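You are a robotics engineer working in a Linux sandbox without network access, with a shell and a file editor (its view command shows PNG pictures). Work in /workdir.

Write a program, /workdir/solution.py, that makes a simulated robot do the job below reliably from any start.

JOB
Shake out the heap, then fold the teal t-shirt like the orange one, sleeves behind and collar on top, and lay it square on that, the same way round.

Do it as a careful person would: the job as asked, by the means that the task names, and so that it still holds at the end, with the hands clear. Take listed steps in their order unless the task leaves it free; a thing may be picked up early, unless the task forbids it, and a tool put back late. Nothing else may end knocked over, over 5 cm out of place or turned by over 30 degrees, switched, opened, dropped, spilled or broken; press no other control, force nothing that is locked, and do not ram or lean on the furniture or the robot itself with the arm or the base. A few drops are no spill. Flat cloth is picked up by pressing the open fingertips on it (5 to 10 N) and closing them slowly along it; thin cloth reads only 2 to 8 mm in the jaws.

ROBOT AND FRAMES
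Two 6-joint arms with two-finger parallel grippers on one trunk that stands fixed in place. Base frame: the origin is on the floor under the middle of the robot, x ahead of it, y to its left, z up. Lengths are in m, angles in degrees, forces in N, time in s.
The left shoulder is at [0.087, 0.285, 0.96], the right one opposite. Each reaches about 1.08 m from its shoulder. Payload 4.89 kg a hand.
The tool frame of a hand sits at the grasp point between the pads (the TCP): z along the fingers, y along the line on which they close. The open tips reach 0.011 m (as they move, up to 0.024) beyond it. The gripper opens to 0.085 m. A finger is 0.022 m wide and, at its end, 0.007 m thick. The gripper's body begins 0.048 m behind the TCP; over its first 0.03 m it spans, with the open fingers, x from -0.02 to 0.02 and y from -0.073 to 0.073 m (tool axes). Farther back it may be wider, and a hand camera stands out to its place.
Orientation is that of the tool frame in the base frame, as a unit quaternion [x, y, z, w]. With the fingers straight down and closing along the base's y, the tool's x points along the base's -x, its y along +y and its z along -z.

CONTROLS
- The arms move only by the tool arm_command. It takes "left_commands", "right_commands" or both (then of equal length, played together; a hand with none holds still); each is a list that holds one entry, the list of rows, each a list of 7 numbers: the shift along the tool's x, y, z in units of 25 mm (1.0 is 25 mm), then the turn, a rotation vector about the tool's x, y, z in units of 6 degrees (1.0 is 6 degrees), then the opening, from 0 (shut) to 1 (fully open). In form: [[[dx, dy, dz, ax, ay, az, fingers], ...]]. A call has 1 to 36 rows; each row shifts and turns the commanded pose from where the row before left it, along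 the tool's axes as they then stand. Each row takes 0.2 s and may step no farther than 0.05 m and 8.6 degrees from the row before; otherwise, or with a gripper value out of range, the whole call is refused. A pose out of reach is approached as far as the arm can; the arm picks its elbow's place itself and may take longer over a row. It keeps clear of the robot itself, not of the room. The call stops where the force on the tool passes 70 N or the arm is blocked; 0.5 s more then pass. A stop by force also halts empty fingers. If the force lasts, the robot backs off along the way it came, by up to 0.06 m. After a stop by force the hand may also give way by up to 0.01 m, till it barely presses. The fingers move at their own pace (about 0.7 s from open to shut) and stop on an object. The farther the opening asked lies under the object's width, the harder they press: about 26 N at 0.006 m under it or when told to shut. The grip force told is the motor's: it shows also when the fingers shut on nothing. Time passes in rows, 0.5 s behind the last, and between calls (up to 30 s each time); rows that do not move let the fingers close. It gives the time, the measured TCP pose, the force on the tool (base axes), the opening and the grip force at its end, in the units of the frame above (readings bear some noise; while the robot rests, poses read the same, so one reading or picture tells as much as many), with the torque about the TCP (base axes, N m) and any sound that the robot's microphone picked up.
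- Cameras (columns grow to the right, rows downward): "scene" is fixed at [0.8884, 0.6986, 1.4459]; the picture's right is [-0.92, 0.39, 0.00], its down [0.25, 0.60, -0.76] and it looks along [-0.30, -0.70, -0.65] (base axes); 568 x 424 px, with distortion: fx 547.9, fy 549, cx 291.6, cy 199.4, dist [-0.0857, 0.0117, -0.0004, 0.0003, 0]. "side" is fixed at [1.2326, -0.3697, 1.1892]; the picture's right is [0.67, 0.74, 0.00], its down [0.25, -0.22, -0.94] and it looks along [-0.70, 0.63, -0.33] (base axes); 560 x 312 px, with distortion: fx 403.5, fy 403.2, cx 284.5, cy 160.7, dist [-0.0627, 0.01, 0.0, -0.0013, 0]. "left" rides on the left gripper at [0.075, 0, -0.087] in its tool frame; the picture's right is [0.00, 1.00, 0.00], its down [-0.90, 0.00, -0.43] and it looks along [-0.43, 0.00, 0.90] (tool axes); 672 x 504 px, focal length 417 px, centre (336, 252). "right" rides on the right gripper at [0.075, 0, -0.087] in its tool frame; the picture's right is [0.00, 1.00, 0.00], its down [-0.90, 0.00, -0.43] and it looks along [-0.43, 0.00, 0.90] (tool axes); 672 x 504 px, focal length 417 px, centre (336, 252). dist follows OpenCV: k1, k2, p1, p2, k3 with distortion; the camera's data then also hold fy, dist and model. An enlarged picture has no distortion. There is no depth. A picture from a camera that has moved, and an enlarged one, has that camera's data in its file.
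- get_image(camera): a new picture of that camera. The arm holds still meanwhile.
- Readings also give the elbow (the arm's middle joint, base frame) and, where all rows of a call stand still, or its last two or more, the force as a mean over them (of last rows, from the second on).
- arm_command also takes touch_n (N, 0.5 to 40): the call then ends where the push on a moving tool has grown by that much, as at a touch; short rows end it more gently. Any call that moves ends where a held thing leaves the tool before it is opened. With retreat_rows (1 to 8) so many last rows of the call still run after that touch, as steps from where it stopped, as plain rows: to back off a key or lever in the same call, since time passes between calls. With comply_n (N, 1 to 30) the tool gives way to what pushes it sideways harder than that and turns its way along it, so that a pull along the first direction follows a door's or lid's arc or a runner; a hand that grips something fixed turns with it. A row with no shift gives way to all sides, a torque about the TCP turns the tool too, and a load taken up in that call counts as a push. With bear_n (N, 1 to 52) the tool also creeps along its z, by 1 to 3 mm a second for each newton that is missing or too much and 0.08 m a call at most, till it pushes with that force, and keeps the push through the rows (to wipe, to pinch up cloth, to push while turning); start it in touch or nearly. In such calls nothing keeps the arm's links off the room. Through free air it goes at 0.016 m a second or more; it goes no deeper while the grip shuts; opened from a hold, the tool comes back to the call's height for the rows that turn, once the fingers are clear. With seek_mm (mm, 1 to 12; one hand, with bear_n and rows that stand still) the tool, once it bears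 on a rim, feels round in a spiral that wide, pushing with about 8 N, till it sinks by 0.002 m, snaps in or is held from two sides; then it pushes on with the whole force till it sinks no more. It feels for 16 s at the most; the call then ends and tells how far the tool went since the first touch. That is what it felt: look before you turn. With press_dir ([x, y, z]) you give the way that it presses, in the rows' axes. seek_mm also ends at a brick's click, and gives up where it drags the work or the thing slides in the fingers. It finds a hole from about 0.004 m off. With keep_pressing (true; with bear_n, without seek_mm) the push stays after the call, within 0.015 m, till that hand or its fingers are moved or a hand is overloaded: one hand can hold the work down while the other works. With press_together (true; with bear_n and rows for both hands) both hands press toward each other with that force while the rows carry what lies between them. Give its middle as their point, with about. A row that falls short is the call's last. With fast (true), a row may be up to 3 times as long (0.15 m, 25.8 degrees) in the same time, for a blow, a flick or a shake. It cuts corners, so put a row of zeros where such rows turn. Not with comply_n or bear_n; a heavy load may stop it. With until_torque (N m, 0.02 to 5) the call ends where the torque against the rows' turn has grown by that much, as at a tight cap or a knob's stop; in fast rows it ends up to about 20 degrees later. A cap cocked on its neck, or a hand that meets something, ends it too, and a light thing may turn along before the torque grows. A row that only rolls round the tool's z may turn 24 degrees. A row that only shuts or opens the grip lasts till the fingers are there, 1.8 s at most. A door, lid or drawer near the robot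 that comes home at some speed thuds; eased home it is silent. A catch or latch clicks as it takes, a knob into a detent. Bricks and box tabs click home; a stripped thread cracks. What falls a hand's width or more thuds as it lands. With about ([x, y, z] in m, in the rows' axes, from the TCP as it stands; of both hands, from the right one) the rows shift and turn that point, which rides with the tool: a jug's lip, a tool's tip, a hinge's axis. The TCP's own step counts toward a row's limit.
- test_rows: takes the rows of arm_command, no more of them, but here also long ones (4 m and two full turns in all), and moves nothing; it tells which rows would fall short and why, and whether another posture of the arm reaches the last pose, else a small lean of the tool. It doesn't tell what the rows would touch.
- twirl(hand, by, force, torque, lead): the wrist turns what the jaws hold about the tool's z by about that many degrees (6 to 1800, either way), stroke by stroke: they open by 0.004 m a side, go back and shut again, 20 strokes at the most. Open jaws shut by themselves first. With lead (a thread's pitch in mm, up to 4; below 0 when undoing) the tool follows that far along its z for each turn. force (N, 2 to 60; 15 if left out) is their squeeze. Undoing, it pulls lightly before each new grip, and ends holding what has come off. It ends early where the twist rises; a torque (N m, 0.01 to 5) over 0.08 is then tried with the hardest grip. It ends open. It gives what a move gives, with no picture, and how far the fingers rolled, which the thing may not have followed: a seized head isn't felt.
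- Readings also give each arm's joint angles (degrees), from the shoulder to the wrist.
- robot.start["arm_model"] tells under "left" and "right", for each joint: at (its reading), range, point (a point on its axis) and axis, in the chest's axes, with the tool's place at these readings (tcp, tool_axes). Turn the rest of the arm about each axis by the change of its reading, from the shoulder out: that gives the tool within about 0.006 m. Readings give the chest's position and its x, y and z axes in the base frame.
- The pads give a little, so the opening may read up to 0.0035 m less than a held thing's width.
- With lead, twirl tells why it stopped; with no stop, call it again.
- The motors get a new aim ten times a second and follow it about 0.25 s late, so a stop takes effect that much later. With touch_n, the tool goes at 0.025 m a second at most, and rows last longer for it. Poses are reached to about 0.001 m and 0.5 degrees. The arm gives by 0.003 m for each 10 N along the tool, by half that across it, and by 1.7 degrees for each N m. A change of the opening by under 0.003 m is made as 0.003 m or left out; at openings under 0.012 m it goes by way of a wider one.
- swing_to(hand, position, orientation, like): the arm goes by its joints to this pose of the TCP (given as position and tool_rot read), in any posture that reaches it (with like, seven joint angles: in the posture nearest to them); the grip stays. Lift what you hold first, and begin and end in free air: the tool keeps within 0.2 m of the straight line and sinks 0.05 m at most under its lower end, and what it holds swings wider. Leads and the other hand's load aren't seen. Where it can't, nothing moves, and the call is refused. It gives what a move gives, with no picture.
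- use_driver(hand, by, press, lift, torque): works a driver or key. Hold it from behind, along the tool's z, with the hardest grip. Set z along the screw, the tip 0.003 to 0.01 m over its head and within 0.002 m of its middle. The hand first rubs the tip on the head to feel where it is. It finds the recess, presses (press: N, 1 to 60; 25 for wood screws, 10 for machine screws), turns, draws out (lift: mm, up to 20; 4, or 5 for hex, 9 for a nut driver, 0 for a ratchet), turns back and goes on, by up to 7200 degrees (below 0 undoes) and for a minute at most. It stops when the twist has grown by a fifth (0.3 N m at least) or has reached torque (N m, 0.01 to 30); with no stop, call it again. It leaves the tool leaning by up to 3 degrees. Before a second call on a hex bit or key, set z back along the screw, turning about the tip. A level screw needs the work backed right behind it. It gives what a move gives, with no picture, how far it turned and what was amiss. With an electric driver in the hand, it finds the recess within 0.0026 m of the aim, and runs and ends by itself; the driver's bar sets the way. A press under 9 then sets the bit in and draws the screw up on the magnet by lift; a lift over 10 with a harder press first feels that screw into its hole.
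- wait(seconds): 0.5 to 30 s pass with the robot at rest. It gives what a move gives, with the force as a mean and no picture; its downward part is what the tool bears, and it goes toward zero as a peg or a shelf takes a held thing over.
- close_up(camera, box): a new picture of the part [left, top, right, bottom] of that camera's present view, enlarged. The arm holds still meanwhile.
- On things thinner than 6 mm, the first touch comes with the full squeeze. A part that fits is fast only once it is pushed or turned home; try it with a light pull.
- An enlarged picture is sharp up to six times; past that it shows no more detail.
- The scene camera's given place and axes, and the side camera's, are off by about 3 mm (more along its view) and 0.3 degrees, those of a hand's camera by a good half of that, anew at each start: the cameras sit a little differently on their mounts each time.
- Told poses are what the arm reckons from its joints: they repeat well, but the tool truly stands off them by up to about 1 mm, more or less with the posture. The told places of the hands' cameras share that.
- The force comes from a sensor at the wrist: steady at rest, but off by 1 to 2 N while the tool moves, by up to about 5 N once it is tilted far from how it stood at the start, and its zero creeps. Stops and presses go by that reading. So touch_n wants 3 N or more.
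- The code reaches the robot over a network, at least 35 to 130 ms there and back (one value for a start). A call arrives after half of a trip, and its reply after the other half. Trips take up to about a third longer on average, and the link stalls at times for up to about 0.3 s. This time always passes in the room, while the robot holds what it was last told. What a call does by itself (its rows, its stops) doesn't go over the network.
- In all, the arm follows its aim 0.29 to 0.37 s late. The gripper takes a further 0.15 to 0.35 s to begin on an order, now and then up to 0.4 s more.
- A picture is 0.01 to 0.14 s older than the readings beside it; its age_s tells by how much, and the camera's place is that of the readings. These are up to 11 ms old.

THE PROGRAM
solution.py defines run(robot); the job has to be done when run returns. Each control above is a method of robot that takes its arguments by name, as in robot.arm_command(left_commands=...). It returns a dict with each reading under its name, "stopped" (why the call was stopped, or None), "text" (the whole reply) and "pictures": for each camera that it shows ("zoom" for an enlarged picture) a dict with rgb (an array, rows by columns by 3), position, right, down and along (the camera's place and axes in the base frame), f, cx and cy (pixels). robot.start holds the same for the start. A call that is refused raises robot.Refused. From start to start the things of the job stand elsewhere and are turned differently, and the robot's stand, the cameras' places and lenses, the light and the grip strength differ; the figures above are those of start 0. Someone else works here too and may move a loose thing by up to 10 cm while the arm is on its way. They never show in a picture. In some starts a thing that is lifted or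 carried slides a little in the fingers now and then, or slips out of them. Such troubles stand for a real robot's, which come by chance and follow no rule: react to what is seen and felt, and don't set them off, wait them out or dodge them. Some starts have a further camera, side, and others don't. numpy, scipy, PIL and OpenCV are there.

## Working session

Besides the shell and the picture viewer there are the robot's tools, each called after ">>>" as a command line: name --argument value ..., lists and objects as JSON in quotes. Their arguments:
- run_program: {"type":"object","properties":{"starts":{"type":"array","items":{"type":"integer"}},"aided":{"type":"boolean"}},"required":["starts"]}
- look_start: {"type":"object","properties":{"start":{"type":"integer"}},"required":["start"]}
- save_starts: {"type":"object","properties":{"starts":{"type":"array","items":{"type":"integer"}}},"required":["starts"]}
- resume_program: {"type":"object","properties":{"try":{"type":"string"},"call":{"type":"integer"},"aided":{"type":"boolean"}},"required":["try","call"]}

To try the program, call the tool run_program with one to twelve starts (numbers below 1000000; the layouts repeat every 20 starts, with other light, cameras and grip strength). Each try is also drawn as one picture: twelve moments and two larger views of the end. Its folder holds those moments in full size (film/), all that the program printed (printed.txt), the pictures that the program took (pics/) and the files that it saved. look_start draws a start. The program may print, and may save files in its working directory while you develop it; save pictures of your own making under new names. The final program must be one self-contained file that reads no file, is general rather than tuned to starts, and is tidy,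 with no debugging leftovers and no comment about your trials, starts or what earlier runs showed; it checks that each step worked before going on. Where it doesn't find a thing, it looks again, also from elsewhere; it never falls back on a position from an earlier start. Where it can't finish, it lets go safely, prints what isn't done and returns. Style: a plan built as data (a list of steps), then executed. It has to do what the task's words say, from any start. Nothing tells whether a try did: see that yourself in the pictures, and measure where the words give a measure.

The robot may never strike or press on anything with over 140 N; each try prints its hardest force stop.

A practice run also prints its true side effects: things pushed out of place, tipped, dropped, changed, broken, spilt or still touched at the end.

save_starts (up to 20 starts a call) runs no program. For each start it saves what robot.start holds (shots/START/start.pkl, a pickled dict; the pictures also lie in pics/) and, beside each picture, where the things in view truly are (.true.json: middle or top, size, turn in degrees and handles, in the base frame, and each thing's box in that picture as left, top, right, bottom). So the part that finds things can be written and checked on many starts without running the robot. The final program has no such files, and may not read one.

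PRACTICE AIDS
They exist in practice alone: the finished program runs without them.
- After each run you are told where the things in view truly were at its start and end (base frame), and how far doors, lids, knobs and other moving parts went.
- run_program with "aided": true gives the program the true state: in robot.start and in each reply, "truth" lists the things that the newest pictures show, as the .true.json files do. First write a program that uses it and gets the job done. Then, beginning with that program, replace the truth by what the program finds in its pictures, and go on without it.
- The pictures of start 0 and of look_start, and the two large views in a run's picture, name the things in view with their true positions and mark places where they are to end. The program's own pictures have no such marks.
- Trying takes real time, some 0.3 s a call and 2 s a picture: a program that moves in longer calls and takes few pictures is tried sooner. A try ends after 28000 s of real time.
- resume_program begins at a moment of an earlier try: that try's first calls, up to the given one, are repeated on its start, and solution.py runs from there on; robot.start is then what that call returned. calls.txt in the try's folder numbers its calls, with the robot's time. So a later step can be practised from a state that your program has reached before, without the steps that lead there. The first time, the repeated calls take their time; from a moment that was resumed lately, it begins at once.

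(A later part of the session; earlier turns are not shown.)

View /workdir/mine/m.png

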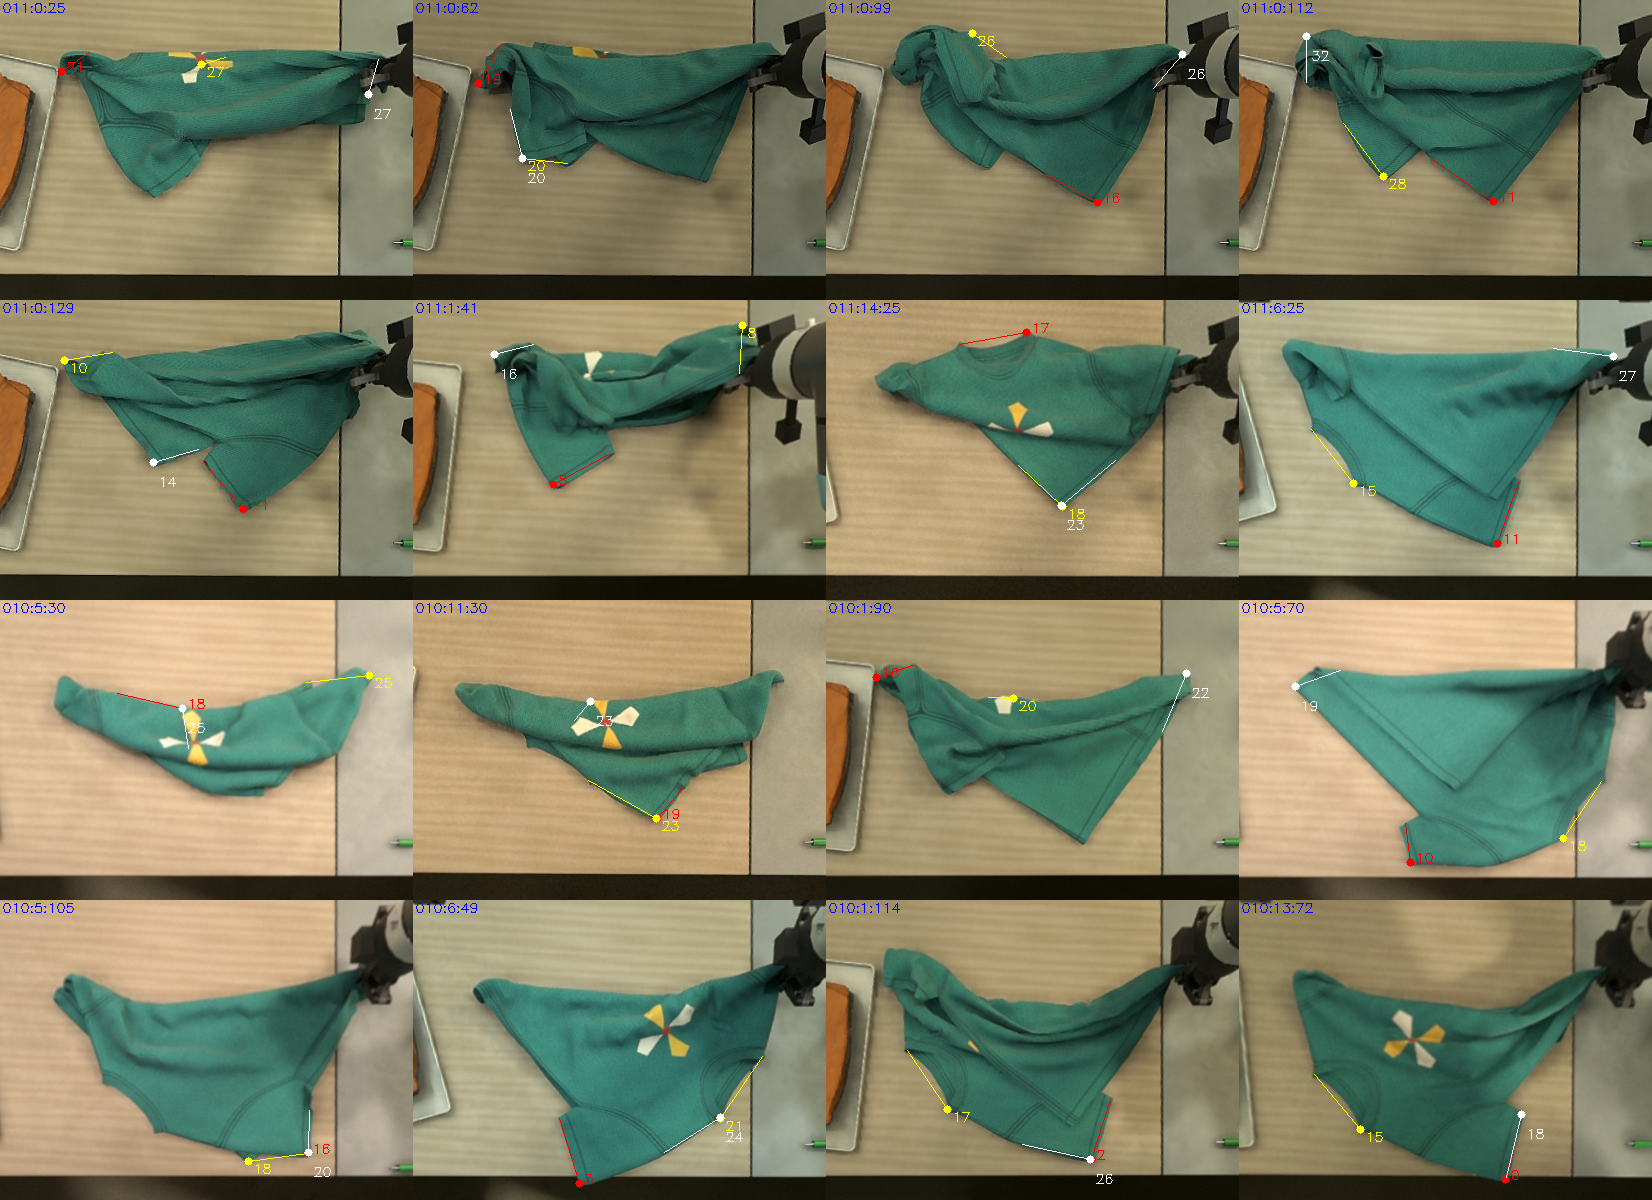

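```bash
cd /workdir; ls; ls dev mine | head -120; wc -l dev/*.py; cat dev/core.py
```

```text
__pycache__
dev
mine
pics
runs
shots
solution.py
start0
dev:
brief.py
core.py
core_v1.py
core_v2.py
core_v3.py
e1.py
e2.py
e3.py
e4.py
e5.py
e6.py
e7.py
geo.py
hooks.py
job.py
job_v1.py
job_v2.py
job_v3.py
kin.py
lib.py
looks.py
mk.sh
mont.py
solution_batch2.py
stub.py

mine:
c1.py
col.py
f1.py
f2.py
f3.py
f4.py
looks.txt
m.png
m2.png
o.py
o1.py
sheet.py
sheet_left.png
sheet_right.png
sheet_scene.png
sheet_side.png
t4.py
t5.py
t6.py
t7.py
tr.py
    20 dev/brief.py
   407 dev/core.py
   356 dev/core_v1.py
   345 dev/core_v2.py
   362 dev/core_v3.py
    16 dev/e1.py
    38 dev/e2.py
    15 dev/e3.py
    20 dev/e4.py
    38 dev/e5.py
    36 dev/e6.py
    24 dev/e7.py
    22 dev/geo.py
    38 dev/hooks.py
   487 dev/job.py
   192 dev/job_v1.py
   343 dev/job_v2.py
   465 dev/job_v3.py
    19 dev/kin.py
    91 dev/lib.py
    21 dev/looks.py
    10 dev/mont.py
   764 dev/solution_batch2.py
    33 dev/stub.py
  4162 total
"""Shake out the heaped teal t-shirt, fold it like the orange one and lay it square on that."""
from contextlib import suppress
from dataclasses import dataclass
from typing import Callable

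import cv2
import numpy as np
from scipy import ndimage
from scipy.interpolate import CubicHermiteSpline
from scipy.spatial.transform import Rotation

# ------------------------------------------------------------------ the robot

HANDS = ('left', 'right')
OTHER = {'left': 'right', 'right': 'left'}
ARM_BASE = {'left': np.array([0.06, 0.42]), 'right': np.array([0.06, -0.42])}
SHOULDER_Z, ARM_OFFSET, ARM_SPAN, WRIST_LINK, TOOL_LENGTH = 0.96, 0.134, 0.808, 0.10, 0.242
CAMERA_IN_TOOL = np.array([0.075, 0.0, -0.087])
FINGERS_DOWN = np.diag([-1.0, 1.0, -1.0])
OPEN, THINNEST_HOLD = 0.085, 0.0007
KEEP = np.nan


class Trouble(Exception):
    """A step did not work; the text says what was seen or felt."""


class Missed(Trouble):
    """The fingers took no hold, so the cloth lies as it lay."""


def unit(angle):
    return np.array([np.cos(np.radians(angle)), np.sin(np.radians(angle))])


def angle_of(vector):
    return np.degrees(np.arctan2(vector[1], vector[0]))


def wrap(angle, period=360.0):
    return (angle + period / 2) % period - period / 2


def heading(hand, xy):
    return angle_of(np.asarray(xy[:2]) - ARM_BASE[hand])


def pose(xy=(KEEP, KEEP), z=KEEP, yaw=KEEP, lean=(KEEP, KEEP), gap=KEEP):
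    """A hand's pose as one vector; what is left out stays as it is.

    yaw: turn about the vertical (at 0 the fingers close along y); lean: a level vector, in
    degrees, toward which the fingers are then tipped; gap: the opening in m.
    """
    return np.array([xy[0], xy[1], z, yaw, lean[0], lean[1], gap], float)


def axes_of(p):
    tip = Rotation.from_rotvec([p[5], -p[4], 0], degrees=True)
    return (tip * Rotation.from_euler('z', p[3], degrees=True)).as_matrix() @ FINGERS_DOWN


def in_reach(hand, p):
    along = axes_of(p)[:, 2]
    wrist = p[:3] - TOOL_LENGTH * along
    level = wrist[:2] - ARM_BASE[hand]
    distance = max(np.linalg.norm(level), ARM_OFFSET)
    aside = np.degrees(np.arcsin(ARM_OFFSET / distance)) * (1 if hand == 'left' else -1)
    link = np.array([-along[2], along[:2] @ unit(angle_of(level) + aside)])
    joint = np.array([np.sqrt(distance ** 2 - ARM_OFFSET ** 2), wrist[2] - SHOULDER_Z])
    return np.linalg.norm(joint - WRIST_LINK * link / np.linalg.norm(link)) <= ARM_SPAN


def leaned_to_reach(hand, p):
    """The pose, tipped away from the arm's base as little as is needed to get there."""
    q = p.copy()
    while not in_reach(hand, q) and np.linalg.norm(q[4:6]) < 88:
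        q[4:6] += 2 * unit(heading(hand, p))
    return q if in_reach(hand, q) or p[2] > SHOULDER_Z else p


def tip_depth(p):
    """How far the lowest fingertip corner lies under the TCP."""
    up = np.abs(axes_of(p)[2])
    return up @ [0.011, p[6] / 2 + 0.007, 0.024 - 0.013 * (p[6] / OPEN) ** 2]


class Arms:
    """Moves the hands along waypoints given in the base frame."""

    def __init__(self, robot):
        self.robot = robot
        self.readings = robot.start
        self.gap = self.gaps_as_read()
        self.yaw = {h: 0.0 for h in HANDS}      # within half a turn of how far each wrist is wound

    def opening(self, hand):
        return self.readings[hand + '_opening']

    def gaps_as_read(self):
        return {h: min(self.opening(h), OPEN) if self.opening(h) > 0.015 else 0.0 for h in HANDS}

    def holds(self, hand):
        return self.gap[hand] == 0 and self.opening(hand) >= THINNEST_HOLD

    def now(self, hand):
        at = np.array(self.readings[hand + '_position'])
        axes = Rotation.from_quat(self.readings[hand + '_tool_rot']).as_matrix()
        lean = np.degrees(np.arccos(np.clip(-axes[2, 2], -1, 1))) * unit(angle_of(axes[:, 2]))
        upright = (axes_of(pose(yaw=0, lean=lean)) @ FINGERS_DOWN).T @ axes
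        yaw = self.yaw[hand] + wrap(angle_of(-upright[:, 0]) - self.yaw[hand])
        return pose(at, at[2], yaw, lean, self.gap[hand])

    def move(self, paths, step=0.048, **options):
        """Runs each hand's waypoints, leg by leg together.

        step: the length of a row, for all legs or for each; one over 5 cm makes it a fast move.
        """
        legs = max(len(path) for path in paths.values())
        steps = np.broadcast_to(step, legs)
        fast = steps.max() > 0.05
        tracks = {h: [self.now(h)] for h in paths}
        for leg, step in enumerate(steps):
            goals, rows = {}, 1
            for hand, path in paths.items():
                here, goal = tracks[hand][-1], path[min(leg, len(path) - 1)]
                goal = np.where(np.isnan(goal), here, goal)
                goals[hand] = goal = goal if 'bear_n' in options else leaned_to_reach(hand, goal)
                change = goal - here
                turn = abs(change[3]) + np.linalg.norm(change[4:6])
                rows = max(rows, np.linalg.norm(change[:3]) / step, turn / (22 if step > 0.05 else 8.3))
            for hand, track in tracks.items():
                track += list(np.linspace(track[-1], goals[hand], int(np.ceil(rows - 1e-6)) + 1)[1:])
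        commands = {h + '_commands': self.rows(track) for h, track in tracks.items()}
        if fast:
            options['fast'] = True
        for first in range(0, len(tracks[hand]) - 1, 36):
            part = {name: [rows[first:first + 36]] for name, rows in commands.items()}
            self.readings = self.robot.arm_command(**part, **options)
            for hand, track in tracks.items():
                self.yaw[hand] = (track[first][3] + track[first:first + 37][-1][3]) / 2
            if self.readings['stopped'] and 'touch_n' not in options:
                self.gap = self.gaps_as_read()
                raise Trouble(self.readings['stopped'])
        for hand, track in tracks.items():
            self.gap[hand] = track[-1][6]

    @staticmethod
    def rows(track):
        rows = []
        for a, b in zip(track, track[1:]):
            back = axes_of(a).T
            turn = Rotation.from_matrix(back @ axes_of(b)).as_rotvec(degrees=True)
            row = [*back @ (b[:3] - a[:3]) / 0.025, *turn / 6, np.clip(b[6] / OPEN, 0, 1)]
            rows.append([round(float(x), 5) for x in row])
        return rows

    def picture(self, camera):
        return self.robot.get_image(camera=camera)['pictures'][camera]


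# ------------------------------------------------------------------ pictures

CELL = 0.002
MAP_X, MAP_Y = np.arange(0.44, 1.30, CELL), np.arange(-0.34, 0.96, CELL)


def channels(picture):
    return np.moveaxis(cv2.GaussianBlur(picture['rgb'], (3, 3), 0).astype(np.float32) + 2, -1, 0)


def teal_pixels(picture):
    r, g, b = channels(picture)
    return (g > 1.27 * r) & (b > 0.97 * r) & (b > 0.58 * g) & (b < 1.06 * g)


def orange_pixels(picture):
    r, g, b = channels(picture)
    return (r > 1.3 * g) & (g > 1.4 * b) & (r > 50)


def largest_patch(mask):
    """The largest connected patch, its holes filled."""
    clean = cv2.morphologyEx(mask.astype(np.uint8), cv2.MORPH_OPEN, np.ones((3, 3), np.uint8))
    clean = cv2.morphologyEx(clean, cv2.MORPH_CLOSE, np.ones((3, 3), np.uint8))
    outlines = cv2.findContours(clean, cv2.RETR_EXTERNAL, cv2.CHAIN_APPROX_NONE)[0]
    patch = np.zeros(mask.shape, np.uint8)
    if outlines:
        cv2.drawContours(patch, [max(outlines, key=cv2.contourArea)], 0, 1, cv2.FILLED)
    return patch > 0


def print_pixels(picture, cloth):
    """The chest print: light spots that the cloth surrounds."""
    patch = largest_patch(cloth)
    if not patch.any():
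        return patch
    green = channels(picture)[1]
    return patch & ~cloth & (green > 1.2 * np.median(green[patch]))


def sample(picture, mask, points):
    """The mask's value where the picture shows each of the points."""
    ray = points - picture['position']
    depth = np.maximum(ray @ picture['along'], 1e-6)
    x, y = ray @ picture['right'] / depth, ray @ picture['down'] / depth
    k1, k2 = picture['dist'][:2] if 'dist' in picture else (0, 0)
    r2 = np.minimum(x * x + y * y, 2)
    bend = 1 + k1 * r2 + k2 * r2 * r2
    col = np.floor(picture['cx'] + picture['f'] * x * bend).astype(int)
    row = np.floor(picture['cy'] + picture.get('fy', picture['f']) * y * bend).astype(int)
    inside = (col >= 0) & (col < mask.shape[1]) & (row >= 0) & (row < mask.shape[0])
    return inside & mask[np.where(inside, row, 0), np.where(inside, col, 0)]


def map_of(picture, mask, z):
    """A picture's mask as seen from straight above, for things at the height z."""
    return sample(picture, mask, np.stack(np.broadcast_arrays(MAP_X[:, None], MAP_Y[None], z), -1))


def points_of(top_view):
    rows, cols = np.nonzero(top_view)
    return np.stack([MAP_X[rows], MAP_Y[cols]], 1)


def lowest_tip(pictures, holder):
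    """Where hanging cloth can be taken just above its lowest point, from its silhouettes.

    One picture gives no depth, so the cloth is then taken to hang straight under its holder.
    """
    span = np.arange(-0.18, 0.18, 0.006)
    heights = np.arange(holder[2] - 0.66, holder[2] - 0.12, 0.006)
    points = np.stack(np.meshgrid(holder[0] + span, holder[1] + span, heights), -1).reshape(-1, 3)
    if len(pictures) == 1:
        points = points[np.abs((points - holder)[:, :2] @ unit(angle_of(pictures[0]['along']))) < 0.01]
    for picture in pictures:
        points = points[sample(picture, largest_patch(teal_pixels(picture)), points)]
    if len(points) < 30:
        raise Trouble('no cloth hangs from the hand')
    bottom = np.sort(points[:, 2])[2]
    end = points[points[:, 2] <= bottom + 0.007]
    end = end[np.argmin(np.linalg.norm(end - np.median(end, 0), axis=1))]
    near = (np.linalg.norm(points[:, :2] - end[:2], axis=1) < 0.03) & (points[:, 2] < bottom + 0.025)
    return np.append(points[near, :2].mean(0), bottom + 0.022)


# ------------------------------------------------------------------ shapes on the table

# The shirt's pattern: u runs across from its middle, v down from the tips of its collar.
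COLLAR, CUFF, HEM = np.array([0.059, 0.0]), np.array([0.270, 0.118]), np.array([0.167, 0.475])
# Its edge from corner to corner: how far along (and how much that may vary), how sharp a bend (and ditto).
CUFF_TO_ARMPIT = [(0.10, 0.013, 72, 15), (0.042, 0.016, -65, 20)]
CUFF_TO_COLLAR = [(-0.238, 0.018, 40, 14), (-0.06, 0.02, -10, 6), (-0.06, 0.02, 38, 16)]
ARMPIT_TO_HEM = [(0.27, 0.02, 80, 15)]
NEAR, FAR = -1, 1


@dataclass
class Lie:
    """Where the pattern lies: the top of its collar, the direction of its hem, and which side counts as u > 0."""
    origin: np.ndarray
    turn: float
    side: int = FAR

    @classmethod
    def through(cls, origin, uv, xy, side):
        """The lie with this origin in which the pattern's point uv lies toward xy."""
        return cls(origin, angle_of(xy - origin) - side * angle_of(uv[::-1]), side)

    def direction(self, uv):
        return np.asarray(uv) @ np.array([self.side * unit(self.turn + 90), unit(self.turn)])

    def place(self, uv):
        return self.origin + self.direction(uv)

    def in_pattern(self, xy):
        return (np.asarray(xy) - self.origin) @ self.direction(np.eye(2)).T


@dataclass
class Box:
    """The rectangle round a folded shirt; ahead is the direction of its collar end."""
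    middle: np.ndarray
    ahead: float
    length: float
    width: float

    @classmethod
    def around(cls, points, roughly_ahead):
        def at(ahead):
            axes = np.array([unit(ahead), unit(ahead + 90)])
            low, high = np.percentile(points @ axes.T, [0.2, 99.8], axis=0)
            return cls((low + high) / 2 @ axes, ahead, *(high - low + CELL))
        return min((at(roughly_ahead + turn) for turn in np.arange(-40, 40.1, 0.5)), key=lambda b: b.length * b.width)

    def place(self, along, across=0.0):
        return self.middle + along * unit(self.ahead) + across * unit(self.ahead + 90)


class Outline:
    """A cloth's edge as a ring of evenly spaced points; on the given side it runs from the collar to the hem."""

    def __init__(self, cloth, side):
        cells = max(cv2.findContours(cloth.astype(np.uint8), cv2.RETR_EXTERNAL, cv2.CHAIN_APPROX_NONE)[0], key=len)[:, 0]
        ring = np.stack([MAP_X[cells[:, 1]], MAP_Y[cells[:, 0]]], 1)[::-side]
        ring = ndimage.gaussian_filter1d(ring, 1.0, 0, mode='wrap')
        run = np.append(0, np.cumsum(np.linalg.norm(np.diff(ring, axis=0), axis=1)))
        self.points = np.stack([np.interp(np.arange(0, run[-1], CELL), run, c) for c in ring.T], 1)
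        ahead = angle_of((np.roll(self.points, -9, 0) - self.points).T)
        self.bend = side * wrap(np.roll(ahead, 9) - ahead)
        self.side = side

    def at(self, index, further=0.0):
        return self.points[np.round(np.asarray(index) + further / CELL).astype(int) % len(self.points)]

    def corners(self):
        return np.nonzero((self.bend == ndimage.maximum_filter1d(self.bend, 15, mode='wrap')) & (self.bend > 40))[0]

    def follow(self, start, legs):
        """Finds corner after corner of the pattern's edge; returns their indices and how badly they fit."""
        found, misfit = [], 0.0
        for length, give, bend, sway in legs:
            run = np.arange(max(abs(length) - 2.5 * give, 0.014), abs(length) + 2.5 * give, CELL)
            index = start + np.round(np.sign(length) * run / CELL).astype(int)
            sharpness = self.bend[index % len(self.bend)] / bend
            detour = run - np.linalg.norm(self.at(index) - self.at(start), axis=1)
            cost = (((run - abs(length)) / give) ** 2 + (np.maximum(1 - sharpness, 0) * bend / sway) ** 2
                    + (detour / (0.002 + 0.03 * abs(length))) ** 2 + 1 - sharpness)
            start = index[cost.argmin()]
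            found.append(start)
            misfit += min(cost.min(), 9)
        return found, misfit


class Sleeve:
    """One side of the shirt, traced along the outline from a corner that is taken for the top of its cuff."""

    def __init__(self, outline, cuff):
        self.outline, self.cuff = outline, cuff
        (self.cuff_low, armpit), under = outline.follow(cuff, CUFF_TO_ARMPIT)
        (self.neck, _, across), over = outline.follow(cuff, CUFF_TO_COLLAR)
        (self.hem,), self.hem_misfit = outline.follow(armpit, ARMPIT_TO_HEM)
        self.misfit = under + over + min(((outline.bend[cuff] - 80) / 15) ** 2, 9)
        self.lie = Lie.through(outline.at([self.neck, across]).mean(0), CUFF, outline.at(cuff), outline.side)

    def shoulder_spot(self, u):
        """Where to pinch the shoulder, that far from the shirt's middle."""
        edge = self.outline.at(np.interp(u, (COLLAR[0], CUFF[0]), (self.neck, self.cuff)))
        return edge + self.lie.direction((0, 0.022))

    def lies_flat(self):
        """Whether the side runs straight down to a square hem; the lie is then set by that corner."""
        lie = Lie.through(self.lie.origin, HEM, self.outline.at(self.hem), self.lie.side)
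        hem = lie.in_pattern(self.outline.at(self.hem, np.arange(0.008, 0.22, CELL)))[:, 1]
        note('    flat', round(self.hem_misfit, 1), np.round([hem[0], np.ptp(hem[:50]), np.ptp(hem)], 3))
        flat = self.hem_misfit < 3 and hem[0] > HEM[1] - 0.025 and np.ptp(hem[:50]) < 0.015 and np.ptp(hem) < 0.028
        if flat:
            self.lie = lie
        return flat


class View:
    """A cloth as seen from straight above."""

    def __init__(self, picture, colour, z):
        pixels = colour(picture)
        self.cloth = largest_patch(map_of(picture, pixels, z))
        self.area = self.cloth.sum() * CELL ** 2
        self.points = points_of(self.cloth)
        self.chest_print = points_of(map_of(picture, print_pixels(picture, pixels), z) & self.cloth)

    @property
    def face_up(self):
        return len(self.chest_print) * CELL ** 2 > 0.001

    def free_sleeve(self, sides, hem_toward=0.0, within=180.0):
        """The sleeve that shows best in the outline, of a shirt whose hem lies roughly that way; or None."""
        outlines = [Outline(self.cloth, side) for side in sides]
        sleeves = [Sleeve(outline, corner) for outline in outlines for corner in outline.corners()]
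        sleeves = [s for s in sleeves if s.misfit < 12 and abs(wrap(s.lie.turn - hem_toward)) <= within]
        return min(sleeves, key=lambda s: s.misfit, default=None)

    def outermost(self, near, outward, within):
        """The cloth's outermost point in a direction, close to where a corner is expected."""
        points = self.points[np.linalg.norm(self.points - near, axis=1) < within]
        if len(points) < 20:
            raise Trouble('a corner of the shirt is not where its outline puts it')
        out = points @ outward
        return points[out > out.max() - 0.003].mean(0)

    def innermost(self, least_x):
        """The point that lies deepest inside the part of the cloth beyond that x."""
        depth = ndimage.distance_transform_edt(self.cloth & (MAP_X[:, None] > least_x))
        return points_of(depth == depth.max())[0]

    def extent(self, lie, axis, at):
        """The cloth's least and greatest u (axis 0) or v (axis 1) where the other one is near at."""
        uv = lie.in_pattern(self.points)
        band = uv[np.abs(uv[:, 1 - axis] - at) < 0.008, axis]
        if len(band) < 20:
            raise Trouble('a part of the shirt is not where it was laid')
        return np.array([band.min(), band.max()])

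    def folded_box(self):
        """The box of a folded shirt that lies face up: its print sits away from the collar."""
        if not self.face_up:
            raise Trouble('the folded shirt shows no print')
        return Box.around(self.points, angle_of(self.points.mean(0) - self.chest_print.mean(0)))
```

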